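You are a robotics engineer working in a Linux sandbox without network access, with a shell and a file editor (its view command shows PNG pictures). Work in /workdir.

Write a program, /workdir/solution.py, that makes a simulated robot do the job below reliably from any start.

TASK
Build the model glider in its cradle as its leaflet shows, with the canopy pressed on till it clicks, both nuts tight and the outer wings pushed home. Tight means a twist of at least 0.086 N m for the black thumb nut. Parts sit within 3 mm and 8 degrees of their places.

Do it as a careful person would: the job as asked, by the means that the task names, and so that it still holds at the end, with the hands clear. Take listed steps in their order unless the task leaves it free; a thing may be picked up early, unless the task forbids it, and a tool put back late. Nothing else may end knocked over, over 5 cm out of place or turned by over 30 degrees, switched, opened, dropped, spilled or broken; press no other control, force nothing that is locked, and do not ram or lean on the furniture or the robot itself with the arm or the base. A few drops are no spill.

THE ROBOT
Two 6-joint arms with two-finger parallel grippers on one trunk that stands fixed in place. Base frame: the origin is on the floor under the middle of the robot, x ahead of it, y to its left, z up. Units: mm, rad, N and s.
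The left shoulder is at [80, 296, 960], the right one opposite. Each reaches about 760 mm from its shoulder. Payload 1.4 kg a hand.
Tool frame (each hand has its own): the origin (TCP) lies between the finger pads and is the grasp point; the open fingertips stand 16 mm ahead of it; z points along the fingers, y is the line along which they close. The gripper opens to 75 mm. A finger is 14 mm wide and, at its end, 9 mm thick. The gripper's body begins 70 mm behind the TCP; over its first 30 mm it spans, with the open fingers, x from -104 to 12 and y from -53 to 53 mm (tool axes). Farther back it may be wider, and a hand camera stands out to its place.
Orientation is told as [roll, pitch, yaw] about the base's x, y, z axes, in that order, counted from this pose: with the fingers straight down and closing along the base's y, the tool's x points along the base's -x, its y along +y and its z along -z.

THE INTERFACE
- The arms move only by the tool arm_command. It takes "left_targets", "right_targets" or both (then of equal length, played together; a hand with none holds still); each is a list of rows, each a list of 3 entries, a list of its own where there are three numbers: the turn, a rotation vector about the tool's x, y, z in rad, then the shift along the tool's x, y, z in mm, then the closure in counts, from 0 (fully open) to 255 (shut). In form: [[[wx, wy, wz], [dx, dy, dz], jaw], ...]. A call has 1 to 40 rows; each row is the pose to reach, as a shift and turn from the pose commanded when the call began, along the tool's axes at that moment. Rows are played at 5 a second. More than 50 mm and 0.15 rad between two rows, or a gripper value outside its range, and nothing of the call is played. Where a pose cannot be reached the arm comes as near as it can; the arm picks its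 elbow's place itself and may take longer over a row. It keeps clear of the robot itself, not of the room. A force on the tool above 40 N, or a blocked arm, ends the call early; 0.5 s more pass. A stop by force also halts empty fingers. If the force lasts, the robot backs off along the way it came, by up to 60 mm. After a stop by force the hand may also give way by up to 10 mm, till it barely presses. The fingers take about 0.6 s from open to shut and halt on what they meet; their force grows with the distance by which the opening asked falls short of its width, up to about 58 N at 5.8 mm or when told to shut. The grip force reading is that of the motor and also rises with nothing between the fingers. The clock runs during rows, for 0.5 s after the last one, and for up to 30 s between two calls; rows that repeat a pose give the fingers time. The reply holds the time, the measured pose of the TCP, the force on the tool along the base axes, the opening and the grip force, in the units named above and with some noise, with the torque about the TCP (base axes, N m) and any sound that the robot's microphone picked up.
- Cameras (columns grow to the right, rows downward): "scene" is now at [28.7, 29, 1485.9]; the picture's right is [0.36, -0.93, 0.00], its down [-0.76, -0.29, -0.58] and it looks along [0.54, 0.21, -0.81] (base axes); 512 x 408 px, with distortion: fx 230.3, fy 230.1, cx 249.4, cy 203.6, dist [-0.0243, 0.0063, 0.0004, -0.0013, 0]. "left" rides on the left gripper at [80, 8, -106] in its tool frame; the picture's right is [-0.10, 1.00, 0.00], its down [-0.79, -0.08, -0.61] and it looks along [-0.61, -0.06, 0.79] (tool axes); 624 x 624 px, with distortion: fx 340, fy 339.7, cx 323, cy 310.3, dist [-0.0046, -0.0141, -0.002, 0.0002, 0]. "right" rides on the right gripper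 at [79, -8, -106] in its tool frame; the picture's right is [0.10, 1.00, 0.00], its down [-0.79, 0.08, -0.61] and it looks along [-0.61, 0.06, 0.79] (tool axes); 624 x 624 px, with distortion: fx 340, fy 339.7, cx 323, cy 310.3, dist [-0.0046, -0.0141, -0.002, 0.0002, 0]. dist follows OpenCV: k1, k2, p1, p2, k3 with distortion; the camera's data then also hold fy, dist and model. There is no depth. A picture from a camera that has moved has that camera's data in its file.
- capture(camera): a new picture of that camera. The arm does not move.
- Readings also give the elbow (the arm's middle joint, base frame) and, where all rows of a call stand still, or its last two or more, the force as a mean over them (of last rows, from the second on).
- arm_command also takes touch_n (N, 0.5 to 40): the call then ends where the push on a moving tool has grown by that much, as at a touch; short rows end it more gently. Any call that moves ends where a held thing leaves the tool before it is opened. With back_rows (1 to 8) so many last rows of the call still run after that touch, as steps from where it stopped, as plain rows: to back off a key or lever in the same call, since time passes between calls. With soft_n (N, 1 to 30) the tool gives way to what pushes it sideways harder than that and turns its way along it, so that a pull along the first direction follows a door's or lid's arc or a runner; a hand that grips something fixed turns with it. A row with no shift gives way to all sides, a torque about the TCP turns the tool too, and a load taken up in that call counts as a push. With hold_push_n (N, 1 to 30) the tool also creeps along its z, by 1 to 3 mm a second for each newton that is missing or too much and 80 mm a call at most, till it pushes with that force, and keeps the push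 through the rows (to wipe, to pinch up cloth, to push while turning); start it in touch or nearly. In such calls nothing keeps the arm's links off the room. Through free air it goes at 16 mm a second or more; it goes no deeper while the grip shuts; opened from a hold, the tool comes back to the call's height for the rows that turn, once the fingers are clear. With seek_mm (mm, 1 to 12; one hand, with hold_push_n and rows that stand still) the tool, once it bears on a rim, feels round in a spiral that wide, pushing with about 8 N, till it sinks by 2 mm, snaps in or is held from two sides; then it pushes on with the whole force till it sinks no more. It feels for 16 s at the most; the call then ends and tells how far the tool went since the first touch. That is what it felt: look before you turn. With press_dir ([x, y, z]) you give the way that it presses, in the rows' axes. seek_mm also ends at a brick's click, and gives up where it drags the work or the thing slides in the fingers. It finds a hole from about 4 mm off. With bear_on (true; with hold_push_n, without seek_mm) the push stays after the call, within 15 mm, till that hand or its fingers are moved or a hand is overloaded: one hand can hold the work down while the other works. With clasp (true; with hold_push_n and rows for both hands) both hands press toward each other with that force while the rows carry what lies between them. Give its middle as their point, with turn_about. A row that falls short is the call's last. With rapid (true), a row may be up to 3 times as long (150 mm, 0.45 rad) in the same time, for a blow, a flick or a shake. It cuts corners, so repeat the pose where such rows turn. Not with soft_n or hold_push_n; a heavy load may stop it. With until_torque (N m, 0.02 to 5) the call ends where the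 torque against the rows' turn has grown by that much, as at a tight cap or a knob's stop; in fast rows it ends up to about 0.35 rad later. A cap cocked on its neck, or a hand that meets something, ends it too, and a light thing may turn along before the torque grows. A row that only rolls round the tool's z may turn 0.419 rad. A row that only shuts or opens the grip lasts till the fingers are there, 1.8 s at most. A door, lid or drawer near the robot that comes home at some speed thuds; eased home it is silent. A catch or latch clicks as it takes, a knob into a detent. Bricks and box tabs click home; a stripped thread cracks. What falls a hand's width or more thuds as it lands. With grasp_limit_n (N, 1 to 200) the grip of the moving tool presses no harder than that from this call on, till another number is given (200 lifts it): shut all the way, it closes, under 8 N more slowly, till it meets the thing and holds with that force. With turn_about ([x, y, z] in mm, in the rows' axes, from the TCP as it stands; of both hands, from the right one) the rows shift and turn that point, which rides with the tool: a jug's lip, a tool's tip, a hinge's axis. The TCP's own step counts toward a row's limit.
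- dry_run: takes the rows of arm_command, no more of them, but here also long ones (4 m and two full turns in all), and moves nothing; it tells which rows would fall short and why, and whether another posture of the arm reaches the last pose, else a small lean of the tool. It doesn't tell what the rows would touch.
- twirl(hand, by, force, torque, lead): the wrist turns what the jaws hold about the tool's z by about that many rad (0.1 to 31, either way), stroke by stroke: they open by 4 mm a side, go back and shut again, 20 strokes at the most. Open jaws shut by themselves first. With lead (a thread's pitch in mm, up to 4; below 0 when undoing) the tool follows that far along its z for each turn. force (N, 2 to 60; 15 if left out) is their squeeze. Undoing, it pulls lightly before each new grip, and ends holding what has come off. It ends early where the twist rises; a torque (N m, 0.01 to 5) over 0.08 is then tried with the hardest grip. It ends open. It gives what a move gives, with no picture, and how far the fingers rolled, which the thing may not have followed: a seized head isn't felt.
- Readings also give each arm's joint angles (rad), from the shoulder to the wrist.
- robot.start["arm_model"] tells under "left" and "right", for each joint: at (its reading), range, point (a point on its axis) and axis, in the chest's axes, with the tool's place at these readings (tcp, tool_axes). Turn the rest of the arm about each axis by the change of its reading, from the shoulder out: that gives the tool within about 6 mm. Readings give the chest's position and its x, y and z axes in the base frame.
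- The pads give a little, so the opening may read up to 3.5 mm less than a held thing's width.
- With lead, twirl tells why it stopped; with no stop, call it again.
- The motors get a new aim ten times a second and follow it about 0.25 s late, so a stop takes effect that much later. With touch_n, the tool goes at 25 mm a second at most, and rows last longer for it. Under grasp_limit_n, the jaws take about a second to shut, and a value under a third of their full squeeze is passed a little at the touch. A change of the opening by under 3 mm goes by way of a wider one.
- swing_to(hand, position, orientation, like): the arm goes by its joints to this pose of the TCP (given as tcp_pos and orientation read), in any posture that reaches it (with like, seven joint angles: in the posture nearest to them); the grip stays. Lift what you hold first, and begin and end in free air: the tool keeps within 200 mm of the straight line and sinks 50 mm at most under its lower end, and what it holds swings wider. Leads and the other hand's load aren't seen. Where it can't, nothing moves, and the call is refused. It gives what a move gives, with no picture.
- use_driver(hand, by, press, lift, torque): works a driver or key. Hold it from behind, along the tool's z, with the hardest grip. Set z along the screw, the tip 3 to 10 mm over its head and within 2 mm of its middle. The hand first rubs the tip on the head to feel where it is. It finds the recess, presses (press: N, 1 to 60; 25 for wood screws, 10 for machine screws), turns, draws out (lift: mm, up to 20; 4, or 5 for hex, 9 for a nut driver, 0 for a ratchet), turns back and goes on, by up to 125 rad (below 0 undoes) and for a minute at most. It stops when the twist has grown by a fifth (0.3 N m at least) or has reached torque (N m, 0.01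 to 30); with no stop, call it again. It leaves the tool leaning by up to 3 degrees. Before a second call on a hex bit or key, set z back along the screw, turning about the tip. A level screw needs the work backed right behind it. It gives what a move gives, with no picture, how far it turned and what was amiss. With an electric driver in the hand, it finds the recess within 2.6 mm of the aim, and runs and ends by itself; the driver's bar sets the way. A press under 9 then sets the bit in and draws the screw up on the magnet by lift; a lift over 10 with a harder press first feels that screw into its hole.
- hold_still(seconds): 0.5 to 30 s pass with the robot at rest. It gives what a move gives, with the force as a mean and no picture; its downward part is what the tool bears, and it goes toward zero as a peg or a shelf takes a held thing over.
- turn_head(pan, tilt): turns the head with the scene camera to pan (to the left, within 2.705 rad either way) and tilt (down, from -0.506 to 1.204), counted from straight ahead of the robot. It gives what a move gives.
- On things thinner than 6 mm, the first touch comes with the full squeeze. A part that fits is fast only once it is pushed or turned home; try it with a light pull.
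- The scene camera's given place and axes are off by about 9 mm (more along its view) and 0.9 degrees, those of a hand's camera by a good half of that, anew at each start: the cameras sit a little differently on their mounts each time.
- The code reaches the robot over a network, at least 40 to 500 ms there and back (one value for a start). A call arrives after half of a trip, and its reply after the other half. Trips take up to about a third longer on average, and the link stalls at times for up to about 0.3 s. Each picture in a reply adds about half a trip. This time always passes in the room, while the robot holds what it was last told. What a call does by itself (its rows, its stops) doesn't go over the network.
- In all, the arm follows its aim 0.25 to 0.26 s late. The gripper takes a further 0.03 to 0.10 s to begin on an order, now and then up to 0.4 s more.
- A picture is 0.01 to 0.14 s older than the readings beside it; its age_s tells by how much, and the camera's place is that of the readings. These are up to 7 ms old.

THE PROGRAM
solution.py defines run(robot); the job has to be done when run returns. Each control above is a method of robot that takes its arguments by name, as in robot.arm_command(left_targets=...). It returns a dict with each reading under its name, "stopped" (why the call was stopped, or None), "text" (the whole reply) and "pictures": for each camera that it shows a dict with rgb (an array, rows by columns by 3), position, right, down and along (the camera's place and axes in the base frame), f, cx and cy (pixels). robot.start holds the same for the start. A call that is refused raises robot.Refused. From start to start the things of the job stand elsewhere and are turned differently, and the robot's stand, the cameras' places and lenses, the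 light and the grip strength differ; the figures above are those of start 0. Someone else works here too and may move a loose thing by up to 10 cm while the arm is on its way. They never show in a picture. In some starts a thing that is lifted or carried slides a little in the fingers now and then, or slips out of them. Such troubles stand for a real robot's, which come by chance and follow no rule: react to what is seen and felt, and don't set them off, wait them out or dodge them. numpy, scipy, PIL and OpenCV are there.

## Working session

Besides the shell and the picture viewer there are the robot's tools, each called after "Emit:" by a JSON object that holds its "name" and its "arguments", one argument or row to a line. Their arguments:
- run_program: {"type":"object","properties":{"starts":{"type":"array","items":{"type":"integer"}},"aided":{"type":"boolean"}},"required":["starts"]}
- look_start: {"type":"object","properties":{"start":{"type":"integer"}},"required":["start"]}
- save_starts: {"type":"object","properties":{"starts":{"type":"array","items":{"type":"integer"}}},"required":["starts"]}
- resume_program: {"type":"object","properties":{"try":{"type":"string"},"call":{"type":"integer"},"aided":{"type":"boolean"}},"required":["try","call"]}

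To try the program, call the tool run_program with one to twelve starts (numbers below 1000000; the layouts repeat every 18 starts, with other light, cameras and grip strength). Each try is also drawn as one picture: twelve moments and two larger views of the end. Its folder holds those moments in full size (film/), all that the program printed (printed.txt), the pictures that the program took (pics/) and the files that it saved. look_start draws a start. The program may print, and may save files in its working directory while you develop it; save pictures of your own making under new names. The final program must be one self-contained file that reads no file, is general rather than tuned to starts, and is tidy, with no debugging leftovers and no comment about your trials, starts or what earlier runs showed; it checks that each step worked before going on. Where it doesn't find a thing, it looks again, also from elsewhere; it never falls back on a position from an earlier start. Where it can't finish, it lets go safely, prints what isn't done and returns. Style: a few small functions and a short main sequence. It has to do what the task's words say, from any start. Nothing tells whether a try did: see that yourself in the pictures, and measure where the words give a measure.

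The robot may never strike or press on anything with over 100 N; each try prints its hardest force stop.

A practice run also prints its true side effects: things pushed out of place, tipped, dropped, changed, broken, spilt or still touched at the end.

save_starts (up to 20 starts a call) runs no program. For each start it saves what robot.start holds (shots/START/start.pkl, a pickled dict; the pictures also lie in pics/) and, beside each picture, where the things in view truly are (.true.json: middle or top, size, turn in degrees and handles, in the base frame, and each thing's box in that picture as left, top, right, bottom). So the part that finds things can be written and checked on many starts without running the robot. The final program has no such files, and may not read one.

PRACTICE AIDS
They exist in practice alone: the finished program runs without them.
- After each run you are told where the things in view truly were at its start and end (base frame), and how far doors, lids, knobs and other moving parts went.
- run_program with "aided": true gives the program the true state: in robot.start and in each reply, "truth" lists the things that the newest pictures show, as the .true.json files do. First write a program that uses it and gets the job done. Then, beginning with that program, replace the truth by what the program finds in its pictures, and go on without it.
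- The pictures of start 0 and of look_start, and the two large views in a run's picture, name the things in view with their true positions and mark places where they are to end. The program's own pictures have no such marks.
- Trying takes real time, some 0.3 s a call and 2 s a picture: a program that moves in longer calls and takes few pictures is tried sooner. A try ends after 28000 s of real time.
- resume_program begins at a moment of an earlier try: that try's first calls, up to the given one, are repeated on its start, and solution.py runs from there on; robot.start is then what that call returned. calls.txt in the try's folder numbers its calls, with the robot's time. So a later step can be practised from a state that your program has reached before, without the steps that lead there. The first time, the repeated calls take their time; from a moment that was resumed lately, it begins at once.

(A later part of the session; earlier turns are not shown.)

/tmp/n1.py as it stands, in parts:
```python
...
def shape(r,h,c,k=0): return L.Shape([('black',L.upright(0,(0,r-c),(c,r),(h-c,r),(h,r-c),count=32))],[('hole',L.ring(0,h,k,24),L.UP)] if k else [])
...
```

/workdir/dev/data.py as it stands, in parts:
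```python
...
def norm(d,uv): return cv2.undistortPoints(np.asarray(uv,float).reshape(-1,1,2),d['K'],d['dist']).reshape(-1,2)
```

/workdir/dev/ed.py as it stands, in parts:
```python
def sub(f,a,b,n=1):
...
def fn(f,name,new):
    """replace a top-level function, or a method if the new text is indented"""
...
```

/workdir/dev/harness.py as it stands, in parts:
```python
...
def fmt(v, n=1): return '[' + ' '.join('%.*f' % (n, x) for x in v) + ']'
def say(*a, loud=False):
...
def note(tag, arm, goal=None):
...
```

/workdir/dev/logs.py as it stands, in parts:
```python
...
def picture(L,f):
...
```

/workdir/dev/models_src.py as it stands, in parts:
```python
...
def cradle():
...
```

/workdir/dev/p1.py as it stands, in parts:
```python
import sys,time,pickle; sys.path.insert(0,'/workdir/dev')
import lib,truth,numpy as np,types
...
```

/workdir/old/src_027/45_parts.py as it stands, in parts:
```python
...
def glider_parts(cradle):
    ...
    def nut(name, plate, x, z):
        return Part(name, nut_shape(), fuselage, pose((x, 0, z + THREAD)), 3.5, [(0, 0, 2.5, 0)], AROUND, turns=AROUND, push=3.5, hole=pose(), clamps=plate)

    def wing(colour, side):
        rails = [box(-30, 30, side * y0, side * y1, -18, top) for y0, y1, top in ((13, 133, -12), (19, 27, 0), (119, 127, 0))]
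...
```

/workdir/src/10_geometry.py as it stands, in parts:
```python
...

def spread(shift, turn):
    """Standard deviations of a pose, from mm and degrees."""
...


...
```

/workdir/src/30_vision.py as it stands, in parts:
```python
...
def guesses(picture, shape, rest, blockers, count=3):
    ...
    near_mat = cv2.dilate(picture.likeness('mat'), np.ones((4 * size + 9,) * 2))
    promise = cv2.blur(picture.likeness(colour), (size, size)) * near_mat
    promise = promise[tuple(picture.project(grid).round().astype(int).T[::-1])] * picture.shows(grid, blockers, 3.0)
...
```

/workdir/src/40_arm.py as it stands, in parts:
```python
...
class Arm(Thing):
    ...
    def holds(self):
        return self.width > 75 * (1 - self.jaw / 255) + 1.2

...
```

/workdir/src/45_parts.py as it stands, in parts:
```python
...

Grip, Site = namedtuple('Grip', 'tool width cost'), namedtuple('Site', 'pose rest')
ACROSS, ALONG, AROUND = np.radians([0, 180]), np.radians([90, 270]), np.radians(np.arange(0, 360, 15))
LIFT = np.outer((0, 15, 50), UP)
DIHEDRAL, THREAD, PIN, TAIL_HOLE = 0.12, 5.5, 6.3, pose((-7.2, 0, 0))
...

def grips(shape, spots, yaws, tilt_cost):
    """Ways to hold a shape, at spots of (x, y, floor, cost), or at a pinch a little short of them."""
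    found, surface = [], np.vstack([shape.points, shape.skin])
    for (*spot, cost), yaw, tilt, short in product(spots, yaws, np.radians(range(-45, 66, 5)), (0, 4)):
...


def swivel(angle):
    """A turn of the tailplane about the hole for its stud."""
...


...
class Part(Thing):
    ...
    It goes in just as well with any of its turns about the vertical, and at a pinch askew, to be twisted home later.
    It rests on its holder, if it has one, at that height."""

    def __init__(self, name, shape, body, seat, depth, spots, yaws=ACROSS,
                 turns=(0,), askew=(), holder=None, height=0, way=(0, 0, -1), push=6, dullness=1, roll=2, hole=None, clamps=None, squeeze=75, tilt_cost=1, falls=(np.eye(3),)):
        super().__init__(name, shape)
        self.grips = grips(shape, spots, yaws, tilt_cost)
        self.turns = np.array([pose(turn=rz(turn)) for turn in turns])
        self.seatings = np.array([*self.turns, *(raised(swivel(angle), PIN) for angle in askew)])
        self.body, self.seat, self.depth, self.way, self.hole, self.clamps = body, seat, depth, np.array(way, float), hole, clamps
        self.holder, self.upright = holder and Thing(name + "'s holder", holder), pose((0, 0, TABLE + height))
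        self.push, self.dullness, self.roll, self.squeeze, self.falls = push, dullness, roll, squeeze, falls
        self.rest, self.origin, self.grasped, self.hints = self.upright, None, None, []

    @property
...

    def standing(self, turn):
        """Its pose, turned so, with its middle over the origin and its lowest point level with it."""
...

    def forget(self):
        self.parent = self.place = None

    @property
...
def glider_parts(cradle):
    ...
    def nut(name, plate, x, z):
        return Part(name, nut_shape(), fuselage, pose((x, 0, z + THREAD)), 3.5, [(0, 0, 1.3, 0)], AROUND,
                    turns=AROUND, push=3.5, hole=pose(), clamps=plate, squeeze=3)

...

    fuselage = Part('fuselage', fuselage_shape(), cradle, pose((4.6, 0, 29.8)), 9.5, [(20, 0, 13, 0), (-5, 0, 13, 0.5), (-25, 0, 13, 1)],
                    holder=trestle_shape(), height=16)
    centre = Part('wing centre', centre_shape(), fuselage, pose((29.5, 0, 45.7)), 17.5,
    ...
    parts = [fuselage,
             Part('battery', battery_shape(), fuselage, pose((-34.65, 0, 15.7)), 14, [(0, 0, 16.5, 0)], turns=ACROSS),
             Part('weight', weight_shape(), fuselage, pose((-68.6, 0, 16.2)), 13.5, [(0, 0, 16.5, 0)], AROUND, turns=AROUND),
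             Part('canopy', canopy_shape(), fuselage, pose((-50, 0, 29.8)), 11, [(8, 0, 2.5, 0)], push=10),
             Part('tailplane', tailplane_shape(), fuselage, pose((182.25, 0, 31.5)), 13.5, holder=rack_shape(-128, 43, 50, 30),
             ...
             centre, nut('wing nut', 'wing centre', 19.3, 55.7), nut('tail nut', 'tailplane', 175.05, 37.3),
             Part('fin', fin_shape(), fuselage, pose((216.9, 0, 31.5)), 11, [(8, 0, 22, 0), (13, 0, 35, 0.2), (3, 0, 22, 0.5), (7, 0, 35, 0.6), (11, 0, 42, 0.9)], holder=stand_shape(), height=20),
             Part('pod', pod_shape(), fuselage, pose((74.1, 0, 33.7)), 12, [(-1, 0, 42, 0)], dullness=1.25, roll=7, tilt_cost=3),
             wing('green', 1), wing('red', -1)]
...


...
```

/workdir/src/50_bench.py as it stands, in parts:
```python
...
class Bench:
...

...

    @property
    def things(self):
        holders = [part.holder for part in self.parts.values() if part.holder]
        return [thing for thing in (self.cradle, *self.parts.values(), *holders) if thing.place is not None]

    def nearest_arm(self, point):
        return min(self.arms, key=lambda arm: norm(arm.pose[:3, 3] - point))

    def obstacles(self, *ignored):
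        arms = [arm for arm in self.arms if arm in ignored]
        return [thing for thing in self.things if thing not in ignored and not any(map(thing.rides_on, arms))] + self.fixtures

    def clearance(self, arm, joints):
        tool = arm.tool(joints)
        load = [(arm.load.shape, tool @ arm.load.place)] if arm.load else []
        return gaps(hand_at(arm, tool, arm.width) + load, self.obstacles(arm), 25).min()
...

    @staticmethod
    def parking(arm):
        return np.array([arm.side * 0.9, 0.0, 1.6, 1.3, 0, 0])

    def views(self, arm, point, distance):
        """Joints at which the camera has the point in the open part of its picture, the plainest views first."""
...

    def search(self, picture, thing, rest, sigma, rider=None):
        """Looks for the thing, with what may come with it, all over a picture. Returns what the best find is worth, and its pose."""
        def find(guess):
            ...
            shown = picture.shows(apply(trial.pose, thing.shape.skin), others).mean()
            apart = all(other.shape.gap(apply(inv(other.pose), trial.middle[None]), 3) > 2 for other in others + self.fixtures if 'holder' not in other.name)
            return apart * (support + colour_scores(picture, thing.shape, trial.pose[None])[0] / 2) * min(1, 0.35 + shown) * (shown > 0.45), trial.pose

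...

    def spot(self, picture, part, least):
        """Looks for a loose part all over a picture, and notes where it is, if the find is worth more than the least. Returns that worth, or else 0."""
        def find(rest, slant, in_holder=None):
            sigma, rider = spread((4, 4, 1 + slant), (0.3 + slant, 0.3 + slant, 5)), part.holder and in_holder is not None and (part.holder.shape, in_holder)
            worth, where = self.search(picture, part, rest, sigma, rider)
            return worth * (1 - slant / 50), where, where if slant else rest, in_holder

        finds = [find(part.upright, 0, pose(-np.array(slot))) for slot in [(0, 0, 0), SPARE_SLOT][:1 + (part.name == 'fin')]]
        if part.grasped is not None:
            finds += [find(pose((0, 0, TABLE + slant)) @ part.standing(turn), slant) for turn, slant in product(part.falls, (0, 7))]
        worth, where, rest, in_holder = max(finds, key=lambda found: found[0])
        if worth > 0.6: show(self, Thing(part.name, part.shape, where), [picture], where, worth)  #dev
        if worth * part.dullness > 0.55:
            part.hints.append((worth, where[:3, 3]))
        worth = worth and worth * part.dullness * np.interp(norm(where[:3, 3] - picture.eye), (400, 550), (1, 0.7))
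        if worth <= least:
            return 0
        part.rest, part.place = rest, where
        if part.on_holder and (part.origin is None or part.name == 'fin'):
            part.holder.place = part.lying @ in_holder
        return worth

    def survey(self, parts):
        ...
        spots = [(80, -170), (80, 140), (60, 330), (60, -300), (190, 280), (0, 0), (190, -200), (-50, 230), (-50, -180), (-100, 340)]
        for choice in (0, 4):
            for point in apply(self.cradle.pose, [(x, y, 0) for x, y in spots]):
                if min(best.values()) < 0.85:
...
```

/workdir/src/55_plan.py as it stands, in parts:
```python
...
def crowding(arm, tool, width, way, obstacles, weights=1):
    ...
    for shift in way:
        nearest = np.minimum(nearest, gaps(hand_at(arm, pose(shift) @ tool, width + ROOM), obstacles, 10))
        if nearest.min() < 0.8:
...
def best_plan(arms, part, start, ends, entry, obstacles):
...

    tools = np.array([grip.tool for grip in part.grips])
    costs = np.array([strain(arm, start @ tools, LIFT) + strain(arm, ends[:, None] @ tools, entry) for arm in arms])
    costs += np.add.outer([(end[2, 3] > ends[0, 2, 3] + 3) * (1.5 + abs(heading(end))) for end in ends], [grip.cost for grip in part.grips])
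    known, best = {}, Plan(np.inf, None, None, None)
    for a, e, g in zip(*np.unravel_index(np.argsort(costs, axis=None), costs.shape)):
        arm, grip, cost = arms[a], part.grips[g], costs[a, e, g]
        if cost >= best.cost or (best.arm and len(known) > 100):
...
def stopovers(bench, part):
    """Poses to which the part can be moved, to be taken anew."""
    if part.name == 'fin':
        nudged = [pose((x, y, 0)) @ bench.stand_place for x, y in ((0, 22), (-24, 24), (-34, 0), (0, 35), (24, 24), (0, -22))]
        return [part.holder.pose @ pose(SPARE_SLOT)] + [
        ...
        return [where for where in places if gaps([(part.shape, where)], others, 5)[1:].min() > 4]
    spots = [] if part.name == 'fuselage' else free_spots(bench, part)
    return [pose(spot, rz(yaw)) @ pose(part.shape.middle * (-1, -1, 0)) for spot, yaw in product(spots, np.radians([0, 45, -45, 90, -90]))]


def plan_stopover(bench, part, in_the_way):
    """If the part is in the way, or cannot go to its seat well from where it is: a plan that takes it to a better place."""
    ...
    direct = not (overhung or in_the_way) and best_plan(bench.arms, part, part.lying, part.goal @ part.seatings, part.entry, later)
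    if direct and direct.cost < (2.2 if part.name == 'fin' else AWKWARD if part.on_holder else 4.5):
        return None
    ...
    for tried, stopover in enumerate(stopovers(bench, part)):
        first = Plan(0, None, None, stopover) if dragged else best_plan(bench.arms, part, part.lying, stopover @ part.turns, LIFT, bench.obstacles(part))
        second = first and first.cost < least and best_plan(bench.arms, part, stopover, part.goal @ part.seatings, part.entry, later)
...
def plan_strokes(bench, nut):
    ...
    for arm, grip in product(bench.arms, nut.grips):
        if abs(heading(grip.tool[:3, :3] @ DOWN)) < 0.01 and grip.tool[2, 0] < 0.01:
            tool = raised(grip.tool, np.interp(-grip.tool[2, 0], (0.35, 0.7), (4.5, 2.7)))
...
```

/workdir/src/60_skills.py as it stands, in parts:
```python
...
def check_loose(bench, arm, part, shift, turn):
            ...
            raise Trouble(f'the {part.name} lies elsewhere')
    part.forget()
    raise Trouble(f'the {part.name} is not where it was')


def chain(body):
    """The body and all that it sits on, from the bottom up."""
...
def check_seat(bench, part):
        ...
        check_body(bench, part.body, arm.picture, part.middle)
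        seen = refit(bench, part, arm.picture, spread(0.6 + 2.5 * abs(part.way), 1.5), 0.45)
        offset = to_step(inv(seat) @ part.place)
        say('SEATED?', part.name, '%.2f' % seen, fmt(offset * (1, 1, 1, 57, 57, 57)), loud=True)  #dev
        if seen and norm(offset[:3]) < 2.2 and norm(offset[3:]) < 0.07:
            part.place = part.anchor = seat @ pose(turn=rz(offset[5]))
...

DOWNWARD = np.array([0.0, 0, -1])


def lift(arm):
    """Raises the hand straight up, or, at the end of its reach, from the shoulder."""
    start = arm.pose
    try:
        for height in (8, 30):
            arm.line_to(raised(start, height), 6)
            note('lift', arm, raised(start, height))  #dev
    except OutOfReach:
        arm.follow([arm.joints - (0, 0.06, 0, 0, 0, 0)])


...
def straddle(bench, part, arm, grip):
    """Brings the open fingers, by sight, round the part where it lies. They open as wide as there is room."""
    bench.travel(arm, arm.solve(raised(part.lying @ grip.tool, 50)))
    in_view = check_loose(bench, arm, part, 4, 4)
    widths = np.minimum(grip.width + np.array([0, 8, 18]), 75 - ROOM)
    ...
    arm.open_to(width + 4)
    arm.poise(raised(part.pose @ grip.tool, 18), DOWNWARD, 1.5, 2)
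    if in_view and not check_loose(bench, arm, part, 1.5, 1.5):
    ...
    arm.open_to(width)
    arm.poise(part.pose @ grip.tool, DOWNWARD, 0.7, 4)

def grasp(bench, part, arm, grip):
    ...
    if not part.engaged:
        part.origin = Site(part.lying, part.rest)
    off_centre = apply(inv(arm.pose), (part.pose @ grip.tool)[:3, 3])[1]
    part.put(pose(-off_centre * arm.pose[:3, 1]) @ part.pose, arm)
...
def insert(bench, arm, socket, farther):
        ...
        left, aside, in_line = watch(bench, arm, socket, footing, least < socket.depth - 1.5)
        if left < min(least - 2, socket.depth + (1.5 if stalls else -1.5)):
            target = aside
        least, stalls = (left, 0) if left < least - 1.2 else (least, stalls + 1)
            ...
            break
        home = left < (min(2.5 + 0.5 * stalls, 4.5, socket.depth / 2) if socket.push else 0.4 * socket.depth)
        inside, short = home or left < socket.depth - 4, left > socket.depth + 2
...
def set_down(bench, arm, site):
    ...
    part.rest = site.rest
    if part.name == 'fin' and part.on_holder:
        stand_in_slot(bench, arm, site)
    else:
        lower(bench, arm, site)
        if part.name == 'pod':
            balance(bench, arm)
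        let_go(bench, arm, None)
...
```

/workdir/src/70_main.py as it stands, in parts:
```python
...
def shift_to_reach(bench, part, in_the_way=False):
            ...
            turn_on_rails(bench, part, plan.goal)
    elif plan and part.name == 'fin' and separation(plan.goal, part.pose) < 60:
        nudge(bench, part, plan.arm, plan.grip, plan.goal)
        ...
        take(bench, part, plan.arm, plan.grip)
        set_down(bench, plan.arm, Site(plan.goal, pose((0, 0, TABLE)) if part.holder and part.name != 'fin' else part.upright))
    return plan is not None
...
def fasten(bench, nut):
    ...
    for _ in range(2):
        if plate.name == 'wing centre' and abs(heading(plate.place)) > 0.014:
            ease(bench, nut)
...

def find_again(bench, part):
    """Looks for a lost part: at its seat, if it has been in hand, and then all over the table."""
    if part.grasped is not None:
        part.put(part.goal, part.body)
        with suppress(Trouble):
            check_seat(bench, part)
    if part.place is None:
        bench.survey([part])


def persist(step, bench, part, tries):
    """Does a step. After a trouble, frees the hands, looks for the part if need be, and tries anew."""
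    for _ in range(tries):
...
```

```bash
cd /workdir; cat > /tmp/e3.py <<'EOF'
import sys; sys.path.insert(0,'/workdir/dev')
from ed import *
P,B,N,S,M='src/45_parts.py','src/50_bench.py','src/55_plan.py','src/60_skills.py','src/70_main.py'
sub('src/10_geometry.py','''def spread(''','''def turn_onto(target, direction):
    """The least turn that takes the direction onto the target."""
    return Rotation.align_vectors([target], [direction])[0].as_matrix()


def spread(''')
sub(P,"namedtuple('Grip', 'tool width cost')","namedtuple('Grip', 'tool width cost sidelong', defaults=[False])")
sub(P,'''def grips(shape, spots, yaws, tilt_cost):
    """Ways to hold a shape, at spots of (x, y, floor, cost), or at a pinch a little short of them."""
    found, surface = [], np.vstack([shape.points, shape.skin])''','''def backward(tool):
    """The steepest way up that keeps the open fingers on either side of what is between them."""
    return unit(UP - tool[:3, 1] * tool[2, 1])


def grips(surface, spots, yaws, tilt_cost):
    """Ways to hold a surface, at spots of (x, y, floor, cost), or at a pinch a little short of them."""
    found = []''')
sub(P,'''def swivel(''','''def sidelong_grips(surface, points, beyond, yaws, rolls=(np.pi / 2,)):
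    """Ways to hold a surface that has rolled over to either side, with the fingertips down to so far beyond one of the points."""
    found = []
    for side, roll in product((1, -1), rolls):
        turn = rx(side * roll)
        spots = [(x, y, z - beyond, 0.5) for x, y, z in points @ turn.T]
        for grip in grips(surface @ turn.T, spots, side * yaws, 0.3):
            if grip.tool[:3, 2] @ turn[:, 2] < -0.3:
                found.append(Grip(pose(turn=turn.T) @ grip.tool, grip.width, grip.cost, True))
    return found


def swivel(''')
sub(P,'''    It rests on its holder, if it has one, at that height."""''','''    It rests on its holder, if it has one, at that height. Should it fall, one of its falls tells which side of it comes to lie lowest."""''')
sub(P,"""tilt_cost=1, falls=(np.eye(3),)):
        super().__init__(name, shape)
        self.grips = grips(shape, spots, yaws, tilt_cost)
""","""tilt_cost=1,
                 falls=(), sidelong=None):
        super().__init__(name, shape)
        surface = np.vstack([shape.points, shape.skin])
        self.grips = grips(surface, spots, yaws, tilt_cost) + (sidelong_grips(surface, *sidelong) if sidelong else [])
        self.falls = [np.eye(3), *(turn_onto(DOWNWARD, lowest) for lowest in falls)]
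""")
sub(P,"""self.squeeze, self.falls = push, dullness, roll, squeeze, falls
        self.rest, self.origin, self.grasped, self.hints = self.upright, None, None, []
""","""self.squeeze = push, dullness, roll, squeeze
        self.rest, self.origin, self.grasped = self.upright, None, None
        self.hints, self.last_seen, self.misses = [], [], []
""")
sub(P,'''    def forget(self):
        self.parent = self.place = None
''','''    def forget(self, missed=False):
        """Notes that its place is not known. If it was missed there, what looks like it there is trusted less from now on."""
        if self.place is not None:
            self.last_seen.append(self.middle)
            self.misses += [self.middle] * missed
        self.parent = self.place = None
''')
sub(P,"LIFT = np.outer","SIDES, DOWNWARD = [(0, 1, 0), (0, -1, 0)], np.array([0.0, 0, -1])\nLIFT = np.outer")
sub(S,"DOWNWARD = np.array([0.0, 0, -1])\n\n\n","")
sub(P,"clamps=plate, squeeze=3)","clamps=plate, squeeze=3, falls=SIDES[:1], sidelong=([(0, 0, 5.5)], 5, ACROSS + np.pi / 2))")
sub(P,"holder=trestle_shape(), height=16)","holder=trestle_shape(), height=16, falls=SIDES, sidelong=([(116, 0, 23.75)], 5, ACROSS, np.radians(range(25, 66, 10))))")
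sub(P,"turns=ACROSS),","turns=ACROSS,\n                  falls=SIDES[:1], sidelong=([(0, 0, 18)], 5, ALONG)),")
sub(P,"AROUND, turns=AROUND),\n             Part('canopy'","AROUND, turns=AROUND,\n                  falls=SIDES[:1], sidelong=([(0, 0, 18)], 5, ALONG)),\n             Part('canopy'")
sub(P,"holder=stand_shape(), height=20),","holder=stand_shape(), height=20,\n                  falls=SIDES, sidelong=([(12, 0, 22), (15, 0, 35)], 2, ALONG - 0.2)),")
sub(P,"roll=7, tilt_cost=3),","roll=7, tilt_cost=3,\n                  falls=[(-0.51, 0.845, -0.15), (-0.51, -0.845, -0.15), (0.9, 0.2, -0.38), (0.9, -0.2, -0.38)], sidelong=([(22.1, 0, 48.75)], -15, ALONG)),")
sub(P,"ACROSS + np.pi / 2","ALONG")

# planning
sub(N,"gaps(hand_at(arm, pose(shift) @ tool, width + ROOM)","gaps(hand_at(arm, pose(shift + shift[2] * (backward(tool) - UP)) @ tool, width + ROOM)")
sub(N,"""    tools = np.array([grip.tool for grip in part.grips])
""","""    choice = [grip for grip in part.grips if start[2, 2] < 0.8 or not grip.sidelong]
    tools = np.array([grip.tool for grip in choice])
""")
sub(N,"[grip.cost for grip in part.grips])","[grip.cost for grip in choice])")
sub(N,"arms[a], part.grips[g], costs","arms[a], choice[g], costs")
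sub(N,"""    if part.name == 'fin':
        nudged""","""    if part.name == 'fin' and part.on_holder:
        nudged""")
sub(N,"""    spots = [] if part.name == 'fuselage' else free_spots(bench, part)
    return [pose(spot, rz(yaw)) @ pose(part.shape.middle * (-1, -1, 0)) for spot, yaw in product(spots, np.radians([0, 45, -45, 90, -90]))]""",
"""    spots = [] if part.name == 'fuselage' else free_spots(bench, part)
    slots = [part.holder.pose @ pose(slot) for slot in ((0, 0, 0), SPARE_SLOT)] if part.name == 'fin' else []
    turn = max(part.falls, key=lambda turn: turn[2] @ part.lying[2, :3])
    yaws = np.radians([0, 45, -45, 90, -90, 135, -135, 180][:5 if turn is part.falls[0] else 8])
    return slots + [pose(spot, rz(yaw)) @ part.standing(turn) for spot, yaw in product(spots, yaws)]""")
sub(N,"stopover @ part.turns, LIFT,","stopover @ part.turns[:1 if stopover[2, 2] < 0.8 else None], LIFT,")
sub(N,"direct.cost < (2.2 if part.name == 'fin' else AWKWARD if part.on_holder else 4.5)","direct.cost < (4.5 if not part.on_holder else 2.2 if part.name == 'fin' else AWKWARD)")
sub(N,"if abs(heading(grip.tool[:3, :3] @ DOWN)) < 0.01 and grip.tool[2, 0] < 0.01:","if not grip.sidelong and abs(heading(grip.tool[:3, :3] @ DOWN)) < 0.01 and grip.tool[2, 0] < 0.01:")
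sub(M,"part.name == 'fin' and separation(plan.goal, part.pose) < 60","part.name == 'fin' and part.on_holder and separation(plan.goal, part.pose) < 60")
sub(M,"""        set_down(bench, plan.arm, Site(plan.goal, pose((0, 0, TABLE)) if part.holder and part.name != 'fin' else part.upright))""",
"""        set_down(bench, plan.arm, Site(plan.goal, part.upright if norm(plan.goal[2] - part.upright[2]) < 0.5 else plan.goal))""")
sub(S,"if part.name == 'pod':\n            balance","if part.name == 'pod' and part.rest is part.upright:\n            balance")

# skills
fn(S,'lift','''def lift(arm):
    """Raises the hand straight up, or, at the end of its reach, from the shoulder."""
    start, way = arm.pose, -DOWNWARD if arm.load else backward(arm.pose)
    try:
        for height in (8, 30):
            arm.line_to(pose(height * way) @ start, 6)
            note('lift', arm, pose(height * way) @ start)  #dev
    except OutOfReach:
        arm.follow([arm.joints - (0, 0.06, 0, 0, 0, 0)])
''')
sub(S,"""    bench.travel(arm, arm.solve(raised(part.lying @ grip.tool, 50)))
    in_view""","""    back = backward(part.lying @ grip.tool)
    bench.travel(arm, arm.solve(pose(50 * back) @ part.lying @ grip.tool))
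    in_view""")
sub(S,"arm.poise(raised(part.pose @ grip.tool, 18), DOWNWARD, 1.5, 2)","arm.poise(pose(18 * back) @ part.pose @ grip.tool, -back, 1.5, 2)",2)
sub(S,"arm.poise(part.pose @ grip.tool, DOWNWARD, 0.7, 4)","arm.poise(part.pose @ grip.tool, -back, 0.7, 4)")
sub(S,"""        part.forget()
        raise Trouble(f'the fingers missed the {part.name}')""","""        part.forget(missed=not arm.holds)
        raise Trouble(f'the fingers missed the {part.name}')""")
sub('src/40_arm.py',"return self.width > 75 * (1 - self.jaw / 255) + 1.2","return self.width > max(75 * (1 - self.jaw / 255) + 1.2 * (self.jaw < 255), 0.45)")
# nut doubt
sub(S,"""        if left < min(least - 2, socket.depth + (1.5 if stalls else -1.5)):
""","""        depth = socket.depth - max(norm(aside) - 1.5, 0)  # what is far off to the side is hardly in the socket yet
        if left < min(least - 2, socket.depth + 1.5 if stalls else depth - 1.5):
""")
sub(S,"4.5, socket.depth / 2) if socket.push","4.5, depth / 2) if socket.push")
# wing heading
sub(S,"spread(0.6 + 2.5 * abs(part.way), 1.5), 0.45)","spread(0.6 + 2.5 * abs(part.way), 1.5), 0.45, part.pose)")
sub(S,"norm(offset[3:]) < 0.07:","norm(offset[3:]) < 0.07 and (part.way[2] or abs(offset[5]) < 0.025):")
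sub(M,"abs(heading(plate.place)) > 0.014","abs(heading(plate.place)) > 0.0105")

# finding again
fn(B,'spot','''    def spot(self, picture, part, least):
        """Looks for a loose part all over a picture, and notes where it is, if the find is worth more than the least. Returns that worth, or else 0."""
        def find(rest, slant, in_holder=None):
            sigma, rider = spread((4, 4, 1 + slant), (0.3 + slant, 0.3 + slant, 5)), part.holder and in_holder is not None and (part.holder.shape, in_holder)
            worth, where = self.search(picture, part, rest, sigma, rider)
            return worth and worth * (1 - slant / 50) * part.credit(where), where, where if slant else rest, in_holder

        finds = [find(part.upright, 0, pose(-np.array(slot))) for slot in [(0, 0, 0), SPARE_SLOT][:1 + (part.name == 'fin')]]
        if max(found[0] for found in finds) < SURE:
            finds += [find(pose((0, 0, TABLE + height)) @ part.standing(turn), 7 * (height > 0)) for turn, height in part.mishaps]
        worth, where, rest, in_holder = max(finds, key=lambda found: found[0])
        if worth > 0.6: show(self, Thing(part.name, part.shape, where), [picture], where, worth)  #dev
        if worth * part.dullness > 0.55:
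            part.hints.append((worth, apply(where, part.shape.middle)))
        worth = worth and worth * part.dullness * np.interp(norm(where[:3, 3] - picture.eye), (400, 550), (1, 0.7))
        if worth <= least:
            return 0
        part.rest, part.place, part.seen_from = rest, where, picture.eye
        if part.on_holder and (part.origin is None or part.name == 'fin'):
            part.holder.place = part.lying @ in_holder
        return worth
''')
sub(P,"self.hints, self.last_seen, self.misses = [], [], []","self.hints, self.last_seen, self.misses, self.seen_from = [], [], [], None")
sub(P,'''    def standing(self''','''    @property
    def mishaps(self):
        """The turns and heights in which it may lie after a fall. The pod needs no more than a push for that."""
        if self.grasped is None:
            return [(turn, 0) for turn in self.falls[1:3] if self.name == 'pod']
        on_plate = [(self.falls[0], self.goal[2, 3] - THREAD - TABLE)] if self.clamps and self.body.parent else []
        return [*product(self.falls, (0, 8)), *on_plate]

    def credit(self, where):
        """How far a find there is to be trusted: less, if that is far from where the part has been, or where it was missed."""
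        middle = apply(where, self.shape.middle)
        away = min((norm((middle - seen)[:2]) for seen in self.last_seen), default=0)
        return np.interp(away, (130, 280), (1, 0.8)) * 0.85 ** sum(norm(middle - miss) < 18 for miss in self.misses)

    def standing(self''')
sub(S,"        part.origin = Site(part.lying, part.rest)\n    off","        part.origin, part.last_seen = Site(part.lying, part.rest), [part.middle]\n    off")
sub(B,"""        for choice in (0, 4):
            for point in apply(self.cradle.pose, [(x, y, 0) for x, y in spots]):""","""        haunts = [(x, y, TABLE + 10) for part in parts for x, y, _ in part.last_seen[:-3:-1]]
        for choice in (0, 4):
            for point in np.array([*haunts, *apply(self.cradle.pose, [(x, y, 0) for x, y in spots])]):""")
sub('src/30_vision.py',"promise = cv2.blur(picture.likeness(colour), (size, size)) * near_mat","promise = cv2.blur(picture.likeness(colour), (size, size)) * np.maximum(near_mat, rest[2, 3] > TABLE + 50)")
sub(S,'''def chain(body):''','''def pin_down(bench, part):
    """Notes, from several sides, at what height and slant a part lies that has fallen."""
    arm, nominal, views = bench.nearest_arm(part.middle), part.lying, 0
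    for _ in bench.look_around(arm, part.middle, bench.obstacles(part), 4):
        along_sight = pose(part.middle, turn_onto(part.middle - part.seen_from, UP))
        if norm(arm.picture.eye - part.seen_from) > 50 and refit(bench, part, arm.picture, spread((2.5, 2.5, 9), 5), 0.5, along_sight):
            part.seen_from, views = arm.picture.eye, views + 1
        if views == 2:
            break
    if not views or not bench.is_apart(part.middle, bench.obstacles(part)):
        part.forget(missed=True)
        raise Trouble(f'what looked like the {part.name} is not')
    if norm((part.pose[2] - nominal[2]) * (40, 40, 40, 1)) > 3.5:
        part.rest = part.pose
    say('PINNED', part.name, views, fmt(part.middle), fmt(part.pose[2, :3], 2), 'nominal' * (norm(part.rest[2] - nominal[2]) < 0.01), loud=True)  #dev


def chain(body):''')
sub(B,"""            apart = all(other.shape.gap(apply(inv(other.pose), trial.middle[None]), 3) > 2 for other in others + self.fixtures if 'holder' not in other.name)
""","""            apart = self.is_apart(trial.middle, others + self.fixtures)
""")
sub(B,'''    def search(self''','''    @staticmethod
    def is_apart(point, things):
        return all(thing.shape.gap(apply(inv(thing.pose), point[None]), 3) > 2 for thing in things if 'holder' not in thing.name)

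    def search(self''')
fn(M,'find_again','''def find_again(bench, part):
    """Looks for a lost part: at its seat, if it was last seen about there, and then all over the table."""
    seat = apply(part.goal, part.shape.middle)
    if norm((part.last_seen[-1] - seat)[:2]) < 40 + part.depth and not any(norm(miss - seat) < 20 for miss in part.misses):
        part.put(part.goal, part.body)
        with suppress(Trouble):
            check_seat(bench, part)
    if part.place is None:
        bench.survey([part])
        if part.grasped is not None or part.rest is not part.upright:
            pin_down(bench, part)
''')
EOF
python3 /tmp/e3.py; cat > /tmp/a2.py <<'EOF'
import sys; sys.path.insert(0,'/workdir/dev')
import p1,numpy as np,time
L=p1.L;t0=time.time();B=p1.bench(0);print(time.time()-t0)
for n,p in B.parts.items():
    g=[x for x in p.grips if x.sidelong];print(n,len(p.grips),len(g),np.round([min(x.width for x in g),max(x.width for x in g)],1) if g else '')
EOF
python3 /tmp/a2.py
```

```text
0.7866630554199219
fuselage 900 624 [ 9.9 28.6]
battery 156 64 [40. 40.]
weight 1168 64 [14. 14.]
canopy 92 0 
tailplane 552 0 
wing centre 736 0 
wing nut 1168 64 [17.8 17.8]
tail nut 1168 64 [17.8 17.8]
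fin 576 116 [33.6 44.1]
pod 145 64 [2.  2.2]
green wing 552 0 
red wing 552 0 
```

```bash
cd /workdir; sed -i 's/2, ALONG - 0.2))/2, ALONG + 0.2))/' src/45_parts.py; python3 /tmp/a2.py | grep fin; cat > dev/fallen.py <<'EOF'
"""fallen.py name N: plans for a part fallen near its place, in the bench as it stands when the part is due"""
import sys; sys.path.insert(0,'/workdir/dev')
import p1,numpy as np,time
L=p1.L;name=sys.argv[1];rng=np.random.default_rng(1);out=[]
def d(P,start):
    if not P: return 'NONE'
    a,b=start@P.grip.tool,P.goal@P.grip.tool
    return '%s%.1f[%.0f>%.0f%s]'%(P.arm.name[0],P.cost,np.degrees(np.arccos(-a[2,2])),np.degrees(np.arccos(-b[2,2])),'' if P.grip.sidelong else 'n')
for k in range(int(sys.argv[2])):
    B=p1.bench(k%18);p=B.parts[name];c=p.middle;t0=time.time()
    for q in B.parts.values():
        if q is p: break
        q.put(q.goal,q.body)
    for _ in range(200):
        turn=p.falls[1+rng.integers(min(2,len(p.falls)-1))] if len(sys.argv)<4 else p.falls[int(sys.argv[3])]
        big=name=='fuselage'
        p.rest=p.place=L.pose((*(c[:2]+rng.uniform(-1,1,2)*(30 if big else 80)),740+14*big),L.rz(rng.uniform(-.4,.4) if big else rng.uniform(-3.14,3.14)))@p.standing(turn)
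        if L.gaps([(p.shape,p.place)],[o for o in B.obstacles(p) if not big or o is not p.holder],5)[1:].min()>3: break
    P=L.best_plan(B.arms,p,p.lying,p.goal@p.seatings,p.entry,B.obstacles(p));s=d(P,p.lying)
    if not P or P.cost>L.AWKWARD:
        Q=L.plan_stopover(B,p,False);s+=' SO '+d(Q,p.lying)
        if Q: s+='z%.0f '%(Q.goal[2,3]-740)+d(L.best_plan(B.arms,p,Q.goal,p.goal@p.seatings,p.entry,B.obstacles(p)),Q.goal)
    out.append('%d(%d) %s %.0fs'%(k%18,p.middle[0],s,time.time()-t0))
print(name,' | '.join(out))
EOF
export OMP_NUM_THREADS=1; (python3 dev/fallen.py pod 18; python3 dev/fallen.py weight 9; python3 dev/fallen.py battery 9) > /tmp/f0.txt 2>&1 & (python3 dev/fallen.py fin 12;python3 dev/fallen.py fuselage 9; python3 dev/fallen.py "tail nut" 9) > /tmp/f1.txt 2>&1; wait; cat /tmp/f0.txt /tmp/f1.txt
```

```text
fin 588 128 [28.6 34.3]
pod 0(449) NONE SO NONE 1s | 1(531) NONE SO NONE 0s | 2(654) NONE SO l1.6[42>42]z8 r1.9[45>45] 1s | 3(389) l2.0[36>60] 0s | 4(401) NONE SO l1.6[39>39]z8 r1.7[36>60] 0s | 5(482) l2.0[42>50] 0s | 6(426) l1.7[39>55] 0s | 7(322) l1.8[36>60] 0s | 8(568) NONE SO NONE 0s | 9(451) NONE SO NONE 1s | 10(492) NONE SO NONE 2s | 11(468) l2.8[49>40] 0s | 12(503) r1.9[49>40] 0s | 13(455) NONE SO NONE 1s | 14(388) NONE SO l2.0[32>32]z8 r1.7[39>55] 1s | 15(341) NONE SO l1.6[32>32]z8 r2.2[32>70] 0s | 16(440) NONE SO NONE 1s | 17(627) l1.6[32>70] 0s
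weight 0(496) NONE SO NONE 1s | 1(305) NONE SO NONE 3s | 2(486) NONE SO NONE 1s | 3(562) NONE SO NONE 1s | 4(528) NONE SO l2.9[20>20]z7 l5.2[35>55n] 18s | 5(421) NONE SO NONE 10s | 6(245) l6.9[35>55n] SO l3.0[20>20]z7 l5.8[35>55n] 24s | 7(469) NONE SO l2.7[20>20]z7 l7.4[30>60n] 25s | 8(560) NONE SO NONE 16s
battery 0(511) NONE SO NONE 0s | 1(277) NONE SO NONE 3s | 2(459) NONE SO NONE 0s | 3(548) NONE SO NONE 0s | 4(347) NONE SO NONE 3s | 5(427) NONE SO NONE 3s | 6(457) NONE SO NONE 4s | 7(491) NONE SO NONE 4s | 8(267) NONE SO NONE 2s
fin 0(563) NONE SO NONE 1s | 1(554) NONE SO NONE 0s | 2(534) NONE SO NONE 0s | 3(655) NONE SO NONE 1s | 4(508) NONE SO NONE 2s | 5(554) NONE SO NONE 4s | 6(571) NONE SO NONE 2s | 7(647) NONE SO NONE 1s | 8(569) NONE SO l2.6[40>51]z20 l2.5[55>55n] 0s | 9(495) NONE SO NONE 0s | 10(494) NONE SO NONE 5s | 11(513) NONE SO NONE 3s
fuselage 0(532) r1.9[35>67] 0s | 1(509) NONE SO NONE 0s | 2(479) r1.9[32>67] 0s | 3(566) r2.0[48>62] 0s | 4(435) r2.9[32>67] 1s | 5(471) r3.0[27>65] 1s | 6(580) r1.9[48>62] 0s | 7(543) r2.0[38>69] 0s | 8(629) NONE SO NONE 0s
tail nut 0(509) NONE SO NONE 1s | 1(658) NONE SO NONE 1s | 2(626) NONE SO NONE 4s | 3(542) NONE SO l2.4[20>20]z9 l3.6[20>70] 3s | 4(436) NONE SO NONE 5s | 5(586) l8.2[33>60n] SO l6.5[29>29n]z9 l2.5[25>65] 4s | 6(437) NONE SO l3.1[20>20]z9 l2.3[25>65] 4s | 7(656) NONE SO l2.5[35>35]z9 l2.9[20>70] 2s | 8(607) NONE SO NONE 9s
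```

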